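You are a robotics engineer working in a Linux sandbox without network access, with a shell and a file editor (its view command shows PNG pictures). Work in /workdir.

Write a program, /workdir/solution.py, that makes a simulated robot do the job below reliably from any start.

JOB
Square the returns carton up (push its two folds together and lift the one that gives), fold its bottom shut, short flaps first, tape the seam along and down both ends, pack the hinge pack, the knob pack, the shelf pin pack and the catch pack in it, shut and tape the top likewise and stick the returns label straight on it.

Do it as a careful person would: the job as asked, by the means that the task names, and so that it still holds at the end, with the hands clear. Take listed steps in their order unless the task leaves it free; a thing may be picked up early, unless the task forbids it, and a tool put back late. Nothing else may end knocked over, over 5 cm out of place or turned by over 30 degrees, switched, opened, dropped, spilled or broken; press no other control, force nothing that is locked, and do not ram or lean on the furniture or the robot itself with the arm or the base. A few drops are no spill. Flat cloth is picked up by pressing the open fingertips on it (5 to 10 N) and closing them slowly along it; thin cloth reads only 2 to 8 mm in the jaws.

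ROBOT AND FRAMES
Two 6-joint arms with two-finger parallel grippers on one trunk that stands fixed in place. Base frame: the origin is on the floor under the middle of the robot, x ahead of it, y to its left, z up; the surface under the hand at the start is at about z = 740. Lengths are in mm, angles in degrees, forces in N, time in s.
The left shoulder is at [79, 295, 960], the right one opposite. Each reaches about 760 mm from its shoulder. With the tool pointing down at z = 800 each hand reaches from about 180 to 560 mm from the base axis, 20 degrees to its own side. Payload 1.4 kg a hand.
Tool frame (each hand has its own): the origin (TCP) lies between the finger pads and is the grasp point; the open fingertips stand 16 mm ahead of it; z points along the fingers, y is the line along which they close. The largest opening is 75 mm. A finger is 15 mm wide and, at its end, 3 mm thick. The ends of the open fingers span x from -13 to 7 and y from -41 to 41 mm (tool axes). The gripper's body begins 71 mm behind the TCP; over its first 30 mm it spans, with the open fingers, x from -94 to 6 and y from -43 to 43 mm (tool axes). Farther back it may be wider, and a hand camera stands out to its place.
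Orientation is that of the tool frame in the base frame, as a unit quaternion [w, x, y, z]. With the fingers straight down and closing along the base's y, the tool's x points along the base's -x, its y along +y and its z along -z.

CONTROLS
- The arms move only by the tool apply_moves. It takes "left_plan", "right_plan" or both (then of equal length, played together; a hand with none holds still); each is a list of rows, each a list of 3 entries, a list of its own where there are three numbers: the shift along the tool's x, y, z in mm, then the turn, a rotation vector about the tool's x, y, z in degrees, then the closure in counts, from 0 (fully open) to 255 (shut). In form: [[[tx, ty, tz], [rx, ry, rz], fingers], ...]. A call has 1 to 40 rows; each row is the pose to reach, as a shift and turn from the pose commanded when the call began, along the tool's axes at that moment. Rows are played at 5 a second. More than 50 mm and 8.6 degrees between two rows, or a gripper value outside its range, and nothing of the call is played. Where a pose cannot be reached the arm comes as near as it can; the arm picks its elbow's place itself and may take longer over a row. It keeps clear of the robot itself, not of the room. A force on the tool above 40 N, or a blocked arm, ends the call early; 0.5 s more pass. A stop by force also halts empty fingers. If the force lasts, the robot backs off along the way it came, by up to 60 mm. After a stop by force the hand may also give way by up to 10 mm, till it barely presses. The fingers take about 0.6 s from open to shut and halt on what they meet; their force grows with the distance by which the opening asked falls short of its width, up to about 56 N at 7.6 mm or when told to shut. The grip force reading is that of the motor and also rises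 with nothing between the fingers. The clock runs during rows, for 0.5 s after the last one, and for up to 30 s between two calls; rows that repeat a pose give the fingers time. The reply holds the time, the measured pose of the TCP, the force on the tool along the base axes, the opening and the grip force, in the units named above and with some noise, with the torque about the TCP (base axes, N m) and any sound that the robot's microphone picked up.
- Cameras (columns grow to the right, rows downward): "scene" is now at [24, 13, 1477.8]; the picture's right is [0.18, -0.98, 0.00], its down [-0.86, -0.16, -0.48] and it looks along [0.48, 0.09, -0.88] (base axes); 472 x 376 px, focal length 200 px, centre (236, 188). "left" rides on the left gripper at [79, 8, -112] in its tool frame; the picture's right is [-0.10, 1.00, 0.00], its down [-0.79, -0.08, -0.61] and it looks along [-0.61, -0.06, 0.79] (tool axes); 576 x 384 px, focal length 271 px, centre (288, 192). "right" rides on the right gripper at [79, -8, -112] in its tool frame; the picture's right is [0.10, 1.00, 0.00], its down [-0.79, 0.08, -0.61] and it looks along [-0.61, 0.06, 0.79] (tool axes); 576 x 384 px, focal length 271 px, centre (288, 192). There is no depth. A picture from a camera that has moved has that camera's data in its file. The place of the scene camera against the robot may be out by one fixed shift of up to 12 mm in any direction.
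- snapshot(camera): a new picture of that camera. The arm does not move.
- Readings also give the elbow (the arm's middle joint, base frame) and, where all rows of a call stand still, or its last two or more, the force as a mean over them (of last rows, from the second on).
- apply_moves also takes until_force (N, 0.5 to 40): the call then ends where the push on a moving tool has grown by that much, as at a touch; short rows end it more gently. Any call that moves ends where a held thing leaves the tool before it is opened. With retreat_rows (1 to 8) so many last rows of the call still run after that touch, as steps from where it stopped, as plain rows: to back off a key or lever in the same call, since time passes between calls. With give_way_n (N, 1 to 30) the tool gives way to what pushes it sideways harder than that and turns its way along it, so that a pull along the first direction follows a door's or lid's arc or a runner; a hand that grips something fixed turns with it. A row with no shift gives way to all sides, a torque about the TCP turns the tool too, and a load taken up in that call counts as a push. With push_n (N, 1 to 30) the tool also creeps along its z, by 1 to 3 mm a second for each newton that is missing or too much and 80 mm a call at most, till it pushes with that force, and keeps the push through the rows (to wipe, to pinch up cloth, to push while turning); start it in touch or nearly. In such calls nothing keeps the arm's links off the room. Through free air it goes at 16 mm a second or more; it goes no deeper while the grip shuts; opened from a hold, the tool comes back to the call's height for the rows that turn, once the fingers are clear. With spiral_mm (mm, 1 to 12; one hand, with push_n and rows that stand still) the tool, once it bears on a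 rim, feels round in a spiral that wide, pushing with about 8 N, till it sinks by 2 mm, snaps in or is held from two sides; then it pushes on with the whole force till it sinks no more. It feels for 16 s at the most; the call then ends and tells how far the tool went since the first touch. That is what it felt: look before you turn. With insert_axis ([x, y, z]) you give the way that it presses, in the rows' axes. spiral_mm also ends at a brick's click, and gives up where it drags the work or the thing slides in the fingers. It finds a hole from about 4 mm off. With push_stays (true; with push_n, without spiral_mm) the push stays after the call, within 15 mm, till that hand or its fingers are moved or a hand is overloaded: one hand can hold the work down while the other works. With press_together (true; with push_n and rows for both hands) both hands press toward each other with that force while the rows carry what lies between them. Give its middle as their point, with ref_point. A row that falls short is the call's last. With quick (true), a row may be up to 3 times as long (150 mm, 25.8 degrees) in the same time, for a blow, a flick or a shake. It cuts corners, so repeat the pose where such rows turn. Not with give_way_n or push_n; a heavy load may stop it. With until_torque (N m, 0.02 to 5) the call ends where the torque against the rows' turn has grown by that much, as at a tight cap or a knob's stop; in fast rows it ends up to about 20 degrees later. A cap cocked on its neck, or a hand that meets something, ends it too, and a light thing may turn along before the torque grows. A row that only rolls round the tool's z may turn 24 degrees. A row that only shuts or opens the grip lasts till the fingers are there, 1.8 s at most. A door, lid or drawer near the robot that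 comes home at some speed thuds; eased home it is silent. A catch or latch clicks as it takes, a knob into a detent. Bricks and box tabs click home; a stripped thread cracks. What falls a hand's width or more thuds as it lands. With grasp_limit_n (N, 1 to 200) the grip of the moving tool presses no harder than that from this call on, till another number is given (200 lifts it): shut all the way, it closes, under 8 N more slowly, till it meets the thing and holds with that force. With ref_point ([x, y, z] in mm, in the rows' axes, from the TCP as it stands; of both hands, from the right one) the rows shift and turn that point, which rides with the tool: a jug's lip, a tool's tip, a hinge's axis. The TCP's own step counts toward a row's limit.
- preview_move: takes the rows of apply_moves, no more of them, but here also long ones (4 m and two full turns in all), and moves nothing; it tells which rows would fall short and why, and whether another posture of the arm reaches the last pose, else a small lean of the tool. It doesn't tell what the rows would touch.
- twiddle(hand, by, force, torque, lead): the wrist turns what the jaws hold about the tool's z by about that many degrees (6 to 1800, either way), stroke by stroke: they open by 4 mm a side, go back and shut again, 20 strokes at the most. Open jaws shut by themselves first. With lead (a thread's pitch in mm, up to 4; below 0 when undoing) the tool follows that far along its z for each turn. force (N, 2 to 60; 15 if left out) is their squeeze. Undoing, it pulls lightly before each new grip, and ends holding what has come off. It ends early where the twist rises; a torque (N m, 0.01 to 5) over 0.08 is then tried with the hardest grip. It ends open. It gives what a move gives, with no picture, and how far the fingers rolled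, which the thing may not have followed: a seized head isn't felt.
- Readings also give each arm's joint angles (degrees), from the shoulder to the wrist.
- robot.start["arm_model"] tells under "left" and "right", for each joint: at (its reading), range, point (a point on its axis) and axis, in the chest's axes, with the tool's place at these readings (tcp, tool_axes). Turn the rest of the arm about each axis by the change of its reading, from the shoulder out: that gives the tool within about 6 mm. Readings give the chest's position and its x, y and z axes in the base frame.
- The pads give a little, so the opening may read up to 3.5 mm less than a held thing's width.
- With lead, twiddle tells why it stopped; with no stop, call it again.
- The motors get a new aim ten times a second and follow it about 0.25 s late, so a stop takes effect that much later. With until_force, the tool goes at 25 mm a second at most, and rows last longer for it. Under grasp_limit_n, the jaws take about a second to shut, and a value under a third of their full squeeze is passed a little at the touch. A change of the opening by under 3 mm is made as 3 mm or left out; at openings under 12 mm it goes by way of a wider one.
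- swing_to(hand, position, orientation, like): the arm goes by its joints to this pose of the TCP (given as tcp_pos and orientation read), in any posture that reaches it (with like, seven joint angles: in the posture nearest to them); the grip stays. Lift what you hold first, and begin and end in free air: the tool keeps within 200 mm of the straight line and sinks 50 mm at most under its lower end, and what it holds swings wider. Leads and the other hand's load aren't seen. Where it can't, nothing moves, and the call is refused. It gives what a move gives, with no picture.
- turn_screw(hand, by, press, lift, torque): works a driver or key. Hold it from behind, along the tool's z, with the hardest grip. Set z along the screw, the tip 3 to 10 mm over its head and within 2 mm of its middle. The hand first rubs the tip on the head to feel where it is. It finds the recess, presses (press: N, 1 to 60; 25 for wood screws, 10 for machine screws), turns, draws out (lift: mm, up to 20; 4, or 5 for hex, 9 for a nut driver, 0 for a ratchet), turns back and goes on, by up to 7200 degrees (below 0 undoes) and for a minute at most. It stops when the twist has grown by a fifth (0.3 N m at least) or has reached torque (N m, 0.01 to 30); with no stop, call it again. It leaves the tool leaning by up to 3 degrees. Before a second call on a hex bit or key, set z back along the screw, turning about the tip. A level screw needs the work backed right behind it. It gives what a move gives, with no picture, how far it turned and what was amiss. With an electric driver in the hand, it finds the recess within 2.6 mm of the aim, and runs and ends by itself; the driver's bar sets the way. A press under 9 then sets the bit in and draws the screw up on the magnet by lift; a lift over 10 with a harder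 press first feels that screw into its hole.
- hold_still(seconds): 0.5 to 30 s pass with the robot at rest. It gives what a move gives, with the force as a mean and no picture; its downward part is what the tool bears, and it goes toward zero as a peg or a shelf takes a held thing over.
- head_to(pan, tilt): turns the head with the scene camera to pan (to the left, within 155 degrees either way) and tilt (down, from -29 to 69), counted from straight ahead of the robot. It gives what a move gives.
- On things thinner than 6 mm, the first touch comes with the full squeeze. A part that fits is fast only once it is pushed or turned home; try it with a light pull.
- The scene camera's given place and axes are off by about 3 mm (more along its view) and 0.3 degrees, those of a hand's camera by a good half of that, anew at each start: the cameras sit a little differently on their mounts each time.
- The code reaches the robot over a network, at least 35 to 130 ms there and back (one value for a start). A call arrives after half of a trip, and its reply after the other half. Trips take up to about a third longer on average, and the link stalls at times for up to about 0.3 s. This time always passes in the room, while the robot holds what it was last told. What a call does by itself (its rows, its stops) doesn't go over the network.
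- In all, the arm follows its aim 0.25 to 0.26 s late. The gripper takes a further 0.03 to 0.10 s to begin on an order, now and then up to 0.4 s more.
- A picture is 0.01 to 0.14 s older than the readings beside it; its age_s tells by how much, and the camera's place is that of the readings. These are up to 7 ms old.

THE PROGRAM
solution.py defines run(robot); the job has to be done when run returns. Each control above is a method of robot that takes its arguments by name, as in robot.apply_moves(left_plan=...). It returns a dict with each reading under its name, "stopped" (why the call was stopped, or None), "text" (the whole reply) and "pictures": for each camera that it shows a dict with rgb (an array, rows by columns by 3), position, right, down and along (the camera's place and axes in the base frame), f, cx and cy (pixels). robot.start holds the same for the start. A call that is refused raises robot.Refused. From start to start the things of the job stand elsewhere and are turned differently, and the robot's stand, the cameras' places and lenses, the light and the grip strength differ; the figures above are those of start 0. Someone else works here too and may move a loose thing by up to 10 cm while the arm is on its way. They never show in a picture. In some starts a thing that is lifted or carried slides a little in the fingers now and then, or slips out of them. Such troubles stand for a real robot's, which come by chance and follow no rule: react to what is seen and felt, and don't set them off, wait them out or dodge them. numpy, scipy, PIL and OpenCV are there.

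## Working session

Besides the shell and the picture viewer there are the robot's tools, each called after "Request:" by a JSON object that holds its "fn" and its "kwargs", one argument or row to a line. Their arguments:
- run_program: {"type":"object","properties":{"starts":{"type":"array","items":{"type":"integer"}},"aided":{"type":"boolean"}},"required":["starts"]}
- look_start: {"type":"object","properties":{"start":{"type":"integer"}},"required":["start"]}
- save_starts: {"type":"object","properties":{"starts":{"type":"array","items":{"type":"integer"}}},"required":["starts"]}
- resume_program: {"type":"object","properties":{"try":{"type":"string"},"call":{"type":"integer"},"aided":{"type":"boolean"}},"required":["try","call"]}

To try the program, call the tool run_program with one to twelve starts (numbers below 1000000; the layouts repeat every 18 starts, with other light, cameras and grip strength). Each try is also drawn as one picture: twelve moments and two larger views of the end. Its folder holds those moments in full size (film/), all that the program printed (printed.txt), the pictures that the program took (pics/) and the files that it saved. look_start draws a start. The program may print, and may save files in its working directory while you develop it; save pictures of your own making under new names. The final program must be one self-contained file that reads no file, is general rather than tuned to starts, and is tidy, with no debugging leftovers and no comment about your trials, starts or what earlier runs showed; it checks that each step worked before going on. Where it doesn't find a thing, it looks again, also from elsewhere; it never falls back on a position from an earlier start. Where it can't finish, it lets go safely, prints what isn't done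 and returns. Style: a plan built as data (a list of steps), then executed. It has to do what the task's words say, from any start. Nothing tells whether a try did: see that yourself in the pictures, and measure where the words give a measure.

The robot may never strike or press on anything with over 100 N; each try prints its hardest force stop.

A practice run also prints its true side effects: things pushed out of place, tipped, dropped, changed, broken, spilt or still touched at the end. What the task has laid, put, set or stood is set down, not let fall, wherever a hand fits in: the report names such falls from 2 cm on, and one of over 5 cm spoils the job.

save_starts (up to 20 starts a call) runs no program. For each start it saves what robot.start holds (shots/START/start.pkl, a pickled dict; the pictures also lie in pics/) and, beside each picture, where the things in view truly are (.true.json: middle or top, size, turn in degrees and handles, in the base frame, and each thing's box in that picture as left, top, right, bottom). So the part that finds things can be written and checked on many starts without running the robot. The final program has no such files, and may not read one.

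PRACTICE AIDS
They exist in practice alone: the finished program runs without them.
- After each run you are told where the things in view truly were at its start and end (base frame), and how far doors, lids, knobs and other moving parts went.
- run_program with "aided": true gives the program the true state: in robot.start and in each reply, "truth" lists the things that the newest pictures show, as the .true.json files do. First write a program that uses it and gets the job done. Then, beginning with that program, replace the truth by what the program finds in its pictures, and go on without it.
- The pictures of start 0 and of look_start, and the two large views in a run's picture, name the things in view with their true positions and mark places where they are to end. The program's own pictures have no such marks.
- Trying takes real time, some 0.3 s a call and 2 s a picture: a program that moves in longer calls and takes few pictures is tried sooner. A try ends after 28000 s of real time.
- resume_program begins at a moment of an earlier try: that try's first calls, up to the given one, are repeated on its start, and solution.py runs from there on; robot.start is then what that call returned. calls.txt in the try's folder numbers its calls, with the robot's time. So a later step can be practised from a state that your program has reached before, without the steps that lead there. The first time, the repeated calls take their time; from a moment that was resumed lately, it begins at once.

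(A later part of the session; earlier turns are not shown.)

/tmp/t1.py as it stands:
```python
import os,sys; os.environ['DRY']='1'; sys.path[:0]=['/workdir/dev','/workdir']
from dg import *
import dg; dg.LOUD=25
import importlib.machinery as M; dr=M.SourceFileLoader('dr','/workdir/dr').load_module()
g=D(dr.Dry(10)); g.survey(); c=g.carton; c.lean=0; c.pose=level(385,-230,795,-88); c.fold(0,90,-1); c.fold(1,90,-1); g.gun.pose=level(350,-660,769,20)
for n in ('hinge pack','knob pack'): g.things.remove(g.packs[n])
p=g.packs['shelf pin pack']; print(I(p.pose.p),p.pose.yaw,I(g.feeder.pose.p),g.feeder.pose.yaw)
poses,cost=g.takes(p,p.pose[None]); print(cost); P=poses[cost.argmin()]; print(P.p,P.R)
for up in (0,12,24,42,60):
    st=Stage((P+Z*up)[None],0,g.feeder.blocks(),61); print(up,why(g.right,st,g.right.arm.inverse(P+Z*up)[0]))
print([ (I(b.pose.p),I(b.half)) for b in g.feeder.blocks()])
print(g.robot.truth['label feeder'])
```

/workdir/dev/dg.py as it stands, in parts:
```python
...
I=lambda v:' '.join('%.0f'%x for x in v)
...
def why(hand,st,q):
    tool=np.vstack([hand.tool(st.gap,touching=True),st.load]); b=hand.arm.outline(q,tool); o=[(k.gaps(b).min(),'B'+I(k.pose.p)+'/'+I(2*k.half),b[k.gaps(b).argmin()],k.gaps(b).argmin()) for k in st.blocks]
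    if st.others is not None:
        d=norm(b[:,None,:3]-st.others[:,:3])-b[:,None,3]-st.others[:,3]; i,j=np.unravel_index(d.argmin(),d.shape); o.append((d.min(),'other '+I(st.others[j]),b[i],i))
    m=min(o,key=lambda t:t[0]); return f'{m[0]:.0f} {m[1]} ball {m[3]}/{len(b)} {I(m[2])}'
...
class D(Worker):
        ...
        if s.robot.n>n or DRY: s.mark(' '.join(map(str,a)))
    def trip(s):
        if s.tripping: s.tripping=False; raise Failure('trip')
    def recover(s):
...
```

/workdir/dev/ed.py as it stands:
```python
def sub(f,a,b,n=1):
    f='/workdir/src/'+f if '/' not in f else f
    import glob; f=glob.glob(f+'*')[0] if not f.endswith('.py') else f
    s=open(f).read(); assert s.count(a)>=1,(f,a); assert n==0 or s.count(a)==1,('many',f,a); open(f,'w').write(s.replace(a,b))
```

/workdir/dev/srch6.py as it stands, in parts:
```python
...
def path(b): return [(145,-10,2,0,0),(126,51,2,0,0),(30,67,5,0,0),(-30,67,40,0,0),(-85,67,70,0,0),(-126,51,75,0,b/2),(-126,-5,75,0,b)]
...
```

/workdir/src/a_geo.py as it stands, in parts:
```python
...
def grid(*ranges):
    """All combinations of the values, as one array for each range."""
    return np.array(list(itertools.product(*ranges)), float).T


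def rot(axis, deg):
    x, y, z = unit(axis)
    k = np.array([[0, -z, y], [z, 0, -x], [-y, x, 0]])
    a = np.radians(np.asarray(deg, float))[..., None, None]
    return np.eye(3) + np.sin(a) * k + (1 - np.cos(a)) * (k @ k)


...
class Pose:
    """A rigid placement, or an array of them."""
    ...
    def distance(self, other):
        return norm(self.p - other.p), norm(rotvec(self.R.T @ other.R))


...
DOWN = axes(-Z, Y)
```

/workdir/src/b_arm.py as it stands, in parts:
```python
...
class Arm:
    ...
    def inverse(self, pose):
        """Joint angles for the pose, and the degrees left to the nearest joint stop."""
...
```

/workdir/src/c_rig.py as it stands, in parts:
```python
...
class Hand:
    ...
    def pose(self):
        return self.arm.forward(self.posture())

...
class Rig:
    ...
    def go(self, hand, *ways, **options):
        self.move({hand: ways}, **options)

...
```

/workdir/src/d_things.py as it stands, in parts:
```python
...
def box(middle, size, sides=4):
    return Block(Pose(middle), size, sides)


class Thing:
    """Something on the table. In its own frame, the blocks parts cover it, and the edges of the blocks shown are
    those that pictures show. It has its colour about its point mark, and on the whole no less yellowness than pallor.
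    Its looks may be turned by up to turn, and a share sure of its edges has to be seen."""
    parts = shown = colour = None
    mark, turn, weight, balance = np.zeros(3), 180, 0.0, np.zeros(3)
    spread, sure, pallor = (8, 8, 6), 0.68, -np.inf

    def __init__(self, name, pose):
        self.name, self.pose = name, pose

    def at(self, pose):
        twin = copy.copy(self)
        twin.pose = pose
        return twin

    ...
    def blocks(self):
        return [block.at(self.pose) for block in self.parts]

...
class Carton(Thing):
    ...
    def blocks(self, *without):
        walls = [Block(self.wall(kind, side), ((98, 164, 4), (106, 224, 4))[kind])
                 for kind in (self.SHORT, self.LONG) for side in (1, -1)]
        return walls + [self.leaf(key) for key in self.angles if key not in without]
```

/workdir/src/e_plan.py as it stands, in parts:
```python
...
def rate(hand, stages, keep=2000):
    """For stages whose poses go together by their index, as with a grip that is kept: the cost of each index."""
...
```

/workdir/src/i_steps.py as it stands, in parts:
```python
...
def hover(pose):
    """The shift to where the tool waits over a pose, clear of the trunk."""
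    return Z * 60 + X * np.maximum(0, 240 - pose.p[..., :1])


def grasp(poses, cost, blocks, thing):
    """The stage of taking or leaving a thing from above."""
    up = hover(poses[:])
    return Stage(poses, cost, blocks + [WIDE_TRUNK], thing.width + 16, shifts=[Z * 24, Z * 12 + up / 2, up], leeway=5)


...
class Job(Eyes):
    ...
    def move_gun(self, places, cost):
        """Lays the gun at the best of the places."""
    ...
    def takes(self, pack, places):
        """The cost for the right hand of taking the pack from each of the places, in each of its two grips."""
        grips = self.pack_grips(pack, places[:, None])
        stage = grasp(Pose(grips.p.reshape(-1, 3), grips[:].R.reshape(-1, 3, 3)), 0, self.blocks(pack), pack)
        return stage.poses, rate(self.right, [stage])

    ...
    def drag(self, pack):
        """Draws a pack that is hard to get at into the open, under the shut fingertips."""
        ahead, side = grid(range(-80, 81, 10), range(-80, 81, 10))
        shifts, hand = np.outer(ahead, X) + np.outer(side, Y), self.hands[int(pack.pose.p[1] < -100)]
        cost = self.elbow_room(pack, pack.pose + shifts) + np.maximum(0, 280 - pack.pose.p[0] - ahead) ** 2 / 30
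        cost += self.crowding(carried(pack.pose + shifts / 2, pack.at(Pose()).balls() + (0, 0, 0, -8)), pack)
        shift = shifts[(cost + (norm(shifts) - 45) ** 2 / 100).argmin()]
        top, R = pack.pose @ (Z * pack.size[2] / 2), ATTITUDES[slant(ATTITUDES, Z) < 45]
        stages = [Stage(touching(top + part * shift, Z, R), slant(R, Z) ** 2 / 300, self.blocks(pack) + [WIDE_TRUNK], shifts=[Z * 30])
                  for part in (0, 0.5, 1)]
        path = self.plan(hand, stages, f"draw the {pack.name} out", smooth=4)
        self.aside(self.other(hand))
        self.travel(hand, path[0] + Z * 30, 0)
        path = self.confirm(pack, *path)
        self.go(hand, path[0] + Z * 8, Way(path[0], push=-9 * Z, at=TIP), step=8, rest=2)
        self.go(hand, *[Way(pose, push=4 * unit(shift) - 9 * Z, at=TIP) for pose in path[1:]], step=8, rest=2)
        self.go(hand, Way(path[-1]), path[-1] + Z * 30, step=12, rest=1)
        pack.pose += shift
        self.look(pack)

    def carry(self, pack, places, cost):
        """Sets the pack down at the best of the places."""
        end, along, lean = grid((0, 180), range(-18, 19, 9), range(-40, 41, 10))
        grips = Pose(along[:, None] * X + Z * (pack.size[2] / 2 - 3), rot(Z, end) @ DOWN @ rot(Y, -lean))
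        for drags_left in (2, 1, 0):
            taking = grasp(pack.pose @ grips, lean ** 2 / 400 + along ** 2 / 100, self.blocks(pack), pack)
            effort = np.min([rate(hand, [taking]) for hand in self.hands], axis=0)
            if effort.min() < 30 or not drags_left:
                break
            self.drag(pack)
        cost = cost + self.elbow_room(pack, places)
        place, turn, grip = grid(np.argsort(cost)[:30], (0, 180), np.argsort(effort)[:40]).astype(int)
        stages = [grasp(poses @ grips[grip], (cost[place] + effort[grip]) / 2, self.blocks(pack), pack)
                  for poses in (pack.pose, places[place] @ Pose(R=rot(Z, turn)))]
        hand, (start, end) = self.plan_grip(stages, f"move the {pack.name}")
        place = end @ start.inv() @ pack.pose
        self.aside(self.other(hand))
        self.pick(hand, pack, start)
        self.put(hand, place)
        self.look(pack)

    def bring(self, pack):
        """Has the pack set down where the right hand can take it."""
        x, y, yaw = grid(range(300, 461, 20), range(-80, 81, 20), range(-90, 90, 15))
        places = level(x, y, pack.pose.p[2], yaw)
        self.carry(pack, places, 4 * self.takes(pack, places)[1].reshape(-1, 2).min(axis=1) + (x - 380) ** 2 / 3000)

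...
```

```bash
cd /workdir; grep -n "Feeder\|feeder" src/*.py | cut -c1-170; cat > /tmp/e3.py <<'EOF'
import sys; sys.path.insert(0,'/workdir/dev')
from ed import sub
sub('d_','''    parts = [box((0, 3.5, -0.5), (119, 107, 73)), LABEL]
''','''    shown = [box((0, 3.5, -0.5), (119, 107, 73)), LABEL]
    parts = [shown[0], box((0, -67, 0), (92, 40, 78))]
''')
sub('d_','''    turn, squeeze = 90, 22
''','''    turn, squeeze, snagged = 90, 22, False
''')
sub('i_','''        self.go(hand, pose + hover(pose), pose + Z * 24, pose, step=11, rest=2)
''','''        thing.snagged = True
        self.go(hand, pose + hover(pose), pose + Z * 24, pose, step=11, rest=2)
''')
sub('i_','''        thing.rest = thing.pose
''','''        thing.rest, thing.snagged = thing.pose, False
''')
sub('i_','''        if self.takes(pack, pack.pose[None])[1].min() > 25:
''','''        if pack.snagged and self.attempt > 1:
            self.drag(pack)
        if self.takes(pack, pack.pose[None])[1].min() > 25:
''')
sub('i_','''        gun = self.gun
        x, y, yaw = grid(range(280, 600, 10)''','''        gun = self.gun
        if self.parking and max(gun.pose.distance(self.parking)) < 25:
            return
        x, y, yaw = grid(range(280, 600, 10)''')
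sub('i_','''        self.move_gun(places, cost)

    def return_gun''','''        self.move_gun(places, cost)
        self.parking = gun.pose

    def return_gun''')
sub('i_','''        self.homes, self.attempt = {}, 0
''','''        self.homes, self.parking, self.attempt = {}, None, 0
''')
sub('j_','''[("shift", 134), ("tape",)]''','''[("park_gun",), ("shift", 134), ("tape",)]''')
sub('j_','''[("shift", 55), ("tape",)]''','''[("park_gun",), ("shift", 55), ("tape",)]''')
EOF
python3 /tmp/e3.py; cat >> /tmp/t1.py <<'EOF'
dg.LOUD=0
g.bring(p); print(I(p.pose.p))
EOF
python3 /tmp/t1.py
```

```text
src/d_things.py:61:class Feeder(Thing):
src/h_look.py:32:        self.carton, self.feeder = Carton("carton"), Feeder("label feeder", Pose(Z * (TABLE + 37)))
src/h_look.py:114:        for thing in (self.table, self.carton, self.leaflet, self.feeder, self.gun, *self.packs.values()):
src/i_steps.py:819:        hand, offered = self.left, Feeder.LABEL.pose @ Pose(-Label.mark)
src/i_steps.py:822:        if not self.label_at(self.feeder.pose @ offered):
src/i_steps.py:823:            self.look(self.feeder)
src/i_steps.py:825:        grips, back = placed(TIP, (0, 0, 0), rot(Z, slew) @ axes(Y, face[:, None] * Z)), -self.feeder.pose.R[:, 1]
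src/i_steps.py:826:        start = self.feeder.pose @ offered @ Pose(R=rot(X, -tilt)) @ grips
src/i_steps.py:827:        stages = [Stage(start, tilt / 10 + slew ** 2 / 200, self.blocks(self.feeder), 30, shifts=[back * 40, Z * 80])]
src/i_steps.py:831:        start, = self.confirm(self.feeder, start)
src/i_steps.py:834:        miss = self.feeder.pose.R.T @ (now @ TIP - start @ TIP) * (1, 1, 0)
src/i_steps.py:840:        if self.label_at(self.feeder.pose @ offered):
src/i_steps.py:842:            raise Failure("the label has stayed on the feeder")
373 201 755 -99.0 486 220 777 -90.0
[17456.   1370.1]
[368.9 175.3 767. ] [[ 0.2  1.   0. ]
 [ 1.  -0.2  0.2]
 [ 0.2  0.  -1. ]]
0 2 B419 220 777/92 40 78 ball 40/191 399 172 803 -1
12 2 B419 220 777/92 40 78 ball 40/191 399 172 815 -1
24 4 B419 220 777/92 40 78 ball 24/191 400 175 813 -5
42 8 B419 220 777/92 40 78 ball 13/191 407 177 811 -11
60 13 B419 220 777/92 40 78 ball 3/191 404 180 813 -16
[('490 220 776', '60 54 36'), ('419 220 777', '46 20 39')]
{'name': 'label feeder', 'centre': [486.0, 220.0, 777.0], 'size': [120.0, 118.0, 75.0], 'yaw': -90.0, 'tilt': 0, 'foot_top_z': [740.0, 815.0]}
  CLOSER 2 move the shelf pin pack
  grip l move the shelf pin pack: cost 1072 room 52 47 44 40 28 24 21 18 clear 9 12 19 25 39 53 53 53Traceback (most recent call last):
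  File "/tmp/t1.py", line 14, in <module>
    g.bring(p); print(I(p.pose.p))
    ~~~~~~~^^^
  File "/workdir/src/i_steps.py", line 576, in bring
    self.carry(pack, places, 4 * self.takes(pack, places)[1].reshape(-1, 2).min(axis=1) + (x - 380) ** 2 / 3000)
    ~~~~~~~~~~^^^^^^^^^^^^^^^^^^^^^^^^^^^^^^^^^^^^^^^^^^^^^^^^^^^^^^^^^^^^^^^^^^^^^^^^^^^^^^^^^^^^^^^^^^^^^^^^^^
  File "/workdir/src/i_steps.py", line 565, in carry
    hand, (start, end) = self.plan_grip(stages, f"move the {pack.name}")
                         ~~~~~~~~~~~~~~^^^^^^^^^^^^^^^^^^^^^^^^^^^^^^^^^
  File "/workdir/dev/dg.py", line 139, in plan_grip
    if cost[i]>=1e3: raise NoRoom(f"no hand has room to {what}")
                     ^^^^^^^^^^^^^^^^^^^^^^^^^^^^^^^^^^^^^^^^^^^
a_geo.NoRoom: no hand has room to move the shelf pin pack
```

```bash
cd /workdir; sed -i '$d' /tmp/t1.py; sed -i '$d' /tmp/t1.py; cat >> /tmp/t1.py <<'EOF'
dg.LOUD=0
print(I(g.packs['catch pack'].pose.p))
end, along, lean = grid((0, 180), range(-18, 19, 9), range(-40, 41, 10))
grips = Pose(along[:, None] * X + Z * (p.size[2] / 2 - 3), rot(Z, end) @ DOWN @ rot(Y, -lean))
for k in range(3):
    taking = grasp(p.pose @ grips, lean ** 2 / 400 + along ** 2 / 100, g.blocks(p), p)
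    for h in g.hands:
        e=rate(h,[taking]); i=e.argmin(); print(h.name,e[i],end[i],along[i],lean[i],why(h,taking,h.arm.inverse(taking.poses[i])[0]))
    g.drag(p); print(I(p.pose.p))
EOF
python3 /tmp/t1.py | tail -16
```

```text
24 4 B419 220 777/92 40 78 ball 24/191 400 175 813 -5
42 8 B419 220 777/92 40 78 ball 13/191 407 177 811 -11
60 13 B419 220 777/92 40 78 ball 3/191 404 180 813 -16
[('490 220 776', '60 54 36'), ('419 220 777', '46 20 39')]
{'name': 'label feeder', 'centre': [486.0, 220.0, 777.0], 'size': [120.0, 118.0, 75.0], 'yaw': -90.0, 'tilt': 0, 'foot_top_z': [740.0, 815.0]}
342 317 757
left 26.221184791962408 0.0 18.0 -30.0 2 B419 220 777/92 40 78 ball 13/191 408 184 771 -11
right 1085.2805416839692 180.0 18.0 40.0 -7 B419 220 777/92 40 78 ball 87/191 414 197 797 -8
  plan l draw the shelf pin pack out: cost 0 room 50 44 39 clear 16 39 40
323 201 755
left 0.0 0.0 0.0 0.0 15 B419 220 777/92 40 78 ball 61/191 384 201 815 0
right 2.25 180.0 0.0 30.0 18 B419 220 777/92 40 78 ball 131/191 381 182 817 0
283 181 755
left 0.0 0.0 0.0 0.0 27 B502 -100 690/900 2000 100 ball 0/191 312 168 751 -16
right 1.0 180.0 0.0 20.0 26 B502 -100 690/900 2000 100 ball 2/191 253 185 750 -16
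303 141 755
```

```bash
cd /workdir; cat > /tmp/e4.py <<'EOF'
import sys; sys.path.insert(0,'/workdir/dev')
from ed import sub
sub('d_','''    turn, squeeze, snagged = 90, 22, False
''','''    turn, squeeze = 90, 22
''')
sub('d_','''    spread, sure, pallor = (8, 8, 6), 0.68, -np.inf
''','''    spread, sure, pallor, misses = (8, 8, 6), 0.68, -np.inf, 0
''')
sub('i_','''        thing.snagged = True
''','''        thing.misses += 1
''')
sub('i_','''thing.rest, thing.snagged = thing.pose, False''','''thing.rest, thing.misses = thing.pose, 0''')
sub('i_','''        if pack.snagged and self.attempt > 1:
            self.drag(pack)
        if self.takes(pack, pack.pose[None])[1].min() > 25:
''','''        if pack.misses > 1 or self.takes(pack, pack.pose[None])[1].min() > 15:
''')
sub('i_','''            if effort.min() < 30 or not drags_left:
''','''            if effort.min() < 12 and pack.misses < 2 or not drags_left:
''')
sub('i_','''        pack.pose += shift
''','''        pack.pose, pack.misses = pack.pose + shift, 0
''')
sub('/workdir/dev/dg.py','''    def trip(s):
''','''    def drag(s,pack):
        a=pack.pose.p; super().drag(pack); print('  DRAG',pack.name,I(a),'->',I(pack.pose.p))
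    def trip(s):
''')
sub('/workdir/drall','s/= survey //;','s/= survey //; s/= realign //g; s/= park_gun 350 -660 20 //g; s/= shift 134 //g; s/= tape //g; s/= take_label = stick_label = inspect_label = return_gun = aside //;')
EOF
python3 /tmp/e4.py;  ./mk - 0 0 99; time LOUD=70 W=400 ./drall
```

```text
 0 park_gun 350 -660 20 slide 410 -210 -90 stand_up 430 -120 -82 park_gun 350 -660 769 20 turn_over  DRAG catch pack 513 266 757 -> 473 286 757 shift 55 440 -140 -86 park_gun 350 -660 20 shift 55 440 -140 795 -86 END 402 1009 done 
 1 park_gun 350 -660 20 slide 390 -260 -90 stand_up 430 -160 -86 park_gun 350 -660 769 20 turn_over shift 55 430 -180 -86 park_gun 350 -660 769 20 shift 55 430 -180 795 -86 END 392 995 done 
 2 park_gun 350 -660 20 slide 400 -200 -90 stand_up 430 -130 -86 park_gun 350 -660 769 20 turn_over shift 55 430 -150 -90 park_gun 350 -660 769 20 shift 55 430 -150 795 -90 END 400 1018 done 
 3 park_gun 350 -660 20 slide 380 -260 -94 stand_up 400 -180 -90 park_gun 350 -660 769 20 turn_over shift 55 390 -160 -94 park_gun 350 -660 769 20 shift 55 390 -160 795 -94 END 391 985 done 
 4 park_gun 350 -660 20 slide 410 -230 -90 stand_up 430 -120 -82 park_gun 350 -660 769 20 turn_over shift 55 440 -140 -86 park_gun 350 -660 769 20 shift 55 440 -140 795 -86 END 400 1018 done 
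 5 park_gun 350 -660 20 slide 393 -177 -90 stand_up 430 -120 -82 park_gun 350 -660 769 20 turn_over shift 55 440 -140 -86 park_gun 350 -660 769 20 shift 55 440 -140 795 -86 END 393 993 done 
 6 park_gun 350 -660 20 slide 410 -200 -94 stand_up 430 -130 -86 park_gun 350 -660 769 20 turn_over shift 55 440 -140 -86 park_gun 350 -660 769 20 shift 55 440 -140 795 -86 END 400 1013 done 
 7 park_gun 350 -660 20 slide 410 -220 -90 stand_up 420 -150 -86 park_gun 350 -660 769 20 turn_over shift 55 430 -150 -90 park_gun 350 -660 769 20 shift 55 430 -150 795 -90 END 400 1013 done 
 8 park_gun 350 -660 20 slide 410 -200 -94 stand_up 430 -120 -82 park_gun 350 -660 769 20 turn_over shift 55 440 -140 -86 park_gun 350 -660 769 20 shift 55 440 -140 795 -86 END 400 1007 done 
 9 park_gun 350 -660 20 slide 410 -240 -94 stand_up 400 -140 -78 park_gun 350 -660 769 20 turn_over  DRAG shelf pin pack 564 -10 755 -> 524 -30 755 shift 55 440 -140 -86 park_gun 350 -660 20 shift 55 440 -140 795 -86 END 414 1046 done 
 10 park_gun 350 -660 20 slide 410 -200 -94 stand_up 430 -120 -86 park_gun 350 -660 769 20 turn_over  grip l move the hinge pack: cost 71 room 51 46 42 38 24 21 18 15 clear 5 13 28 45 41 45 45 45  DRAG knob pack 196 262 759 -> 266 222 759  DRAG shelf pin pack 373 201 755 -> 323 201 755 shift 55 430 -150 -90 park_gun 350 -660 20 shift 55 430 -150 795 -90 END 411 1042 done 
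 11 park_gun 350 -660 20 slide 410 -200 -94 stand_up 430 -120 -82 park_gun 350 -660 769 20 turn_over shift 55 440 -140 -86 park_gun 350 -660 769 20 shift 55 440 -140 795 -86 END 400 1010 done 
 12 park_gun 350 -660 20 slide 410 -200 -94 stand_up 430 -120 -82 park_gun 350 -660 769 20 turn_over shift 55 440 -140 -86 park_gun 350 -660 769 20 shift 55 440 -140 795 -86 END 400 1008 done 
 13 park_gun 350 -660 20 slide 410 -196 -92 stand_up 430 -120 -82 park_gun 350 -660 769 20 turn_over shift 55 440 -140 -86 park_gun 350 -660 769 20 shift 55 440 -140 795 -86 END 408 1036 done 
 14 park_gun 350 -660 20 slide 410 -200 -94 stand_up 430 -120 -82 park_gun 350 -660 769 20 turn_over  DRAG shelf pin pack 447 179 755 -> 407 159 755 shift 55 440 -140 -86 park_gun 350 -660 20 shift 55 440 -140 795 -86 END 404 1019 done 
 15 park_gun 350 -660 20 slide 420 -220 -98 stand_up 430 -120 -82 park_gun 350 -660 769 20 turn_over shift 55 440 -140 -86 park_gun 350 -660 769 20 shift 55 440 -140 795 -86 END 389 982 done 
 16 park_gun 350 -660 20 slide 400 -240 -90 stand_up 430 -150 -86 park_gun 350 -660 769 20 turn_over  DRAG catch pack 385 91 757 -> 345 71 757 shift 55 430 -160 -86 park_gun 350 -660 20 shift 55 430 -160 795 -86 END 404 1025 done 
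 17 park_gun 350 -660 20 slide 410 -240 -90 stand_up 430 -140 -82 park_gun 350 -660 769 20 turn_over shift 55 440 -150 -86 park_gun 350 -660 769 20 shift 55 440 -150 795 -86 END 390 998 done 
real	4m55.002s
user	9m15.220s
sys	0m4.638s
```

```bash
cd /workdir; ls; cat solution.py; wc -l src/*; ls runs | tail -5
```

```text
bak
build
dev
dr
drall
lg
mk
pics
runs
shots
sm
solution.py
src
start0
sv
v
import sys; sys.path.insert(0,'/workdir/dev')
from dg import *
def run(robot):
    g=D(robot); L,R=g.hands; g.watching=False; g.cheat=False
    
    
    steps(g,0,99)
    
    away(g)
      0 src/__pycache__
    181 src/a_geo.py
    114 src/b_arm.py
    178 src/c_rig.py
    177 src/d_things.py
    199 src/e_plan.py
    180 src/f_see.py
    181 src/g_fit.py
    247 src/h_look.py
      3 src/head.txt
    887 src/i_steps.py
    107 src/j_run.py
   2454 total
121_start39
122_start39
123_start43
124_start57
124_start64wc: src/__pycache__: Is a directory
```

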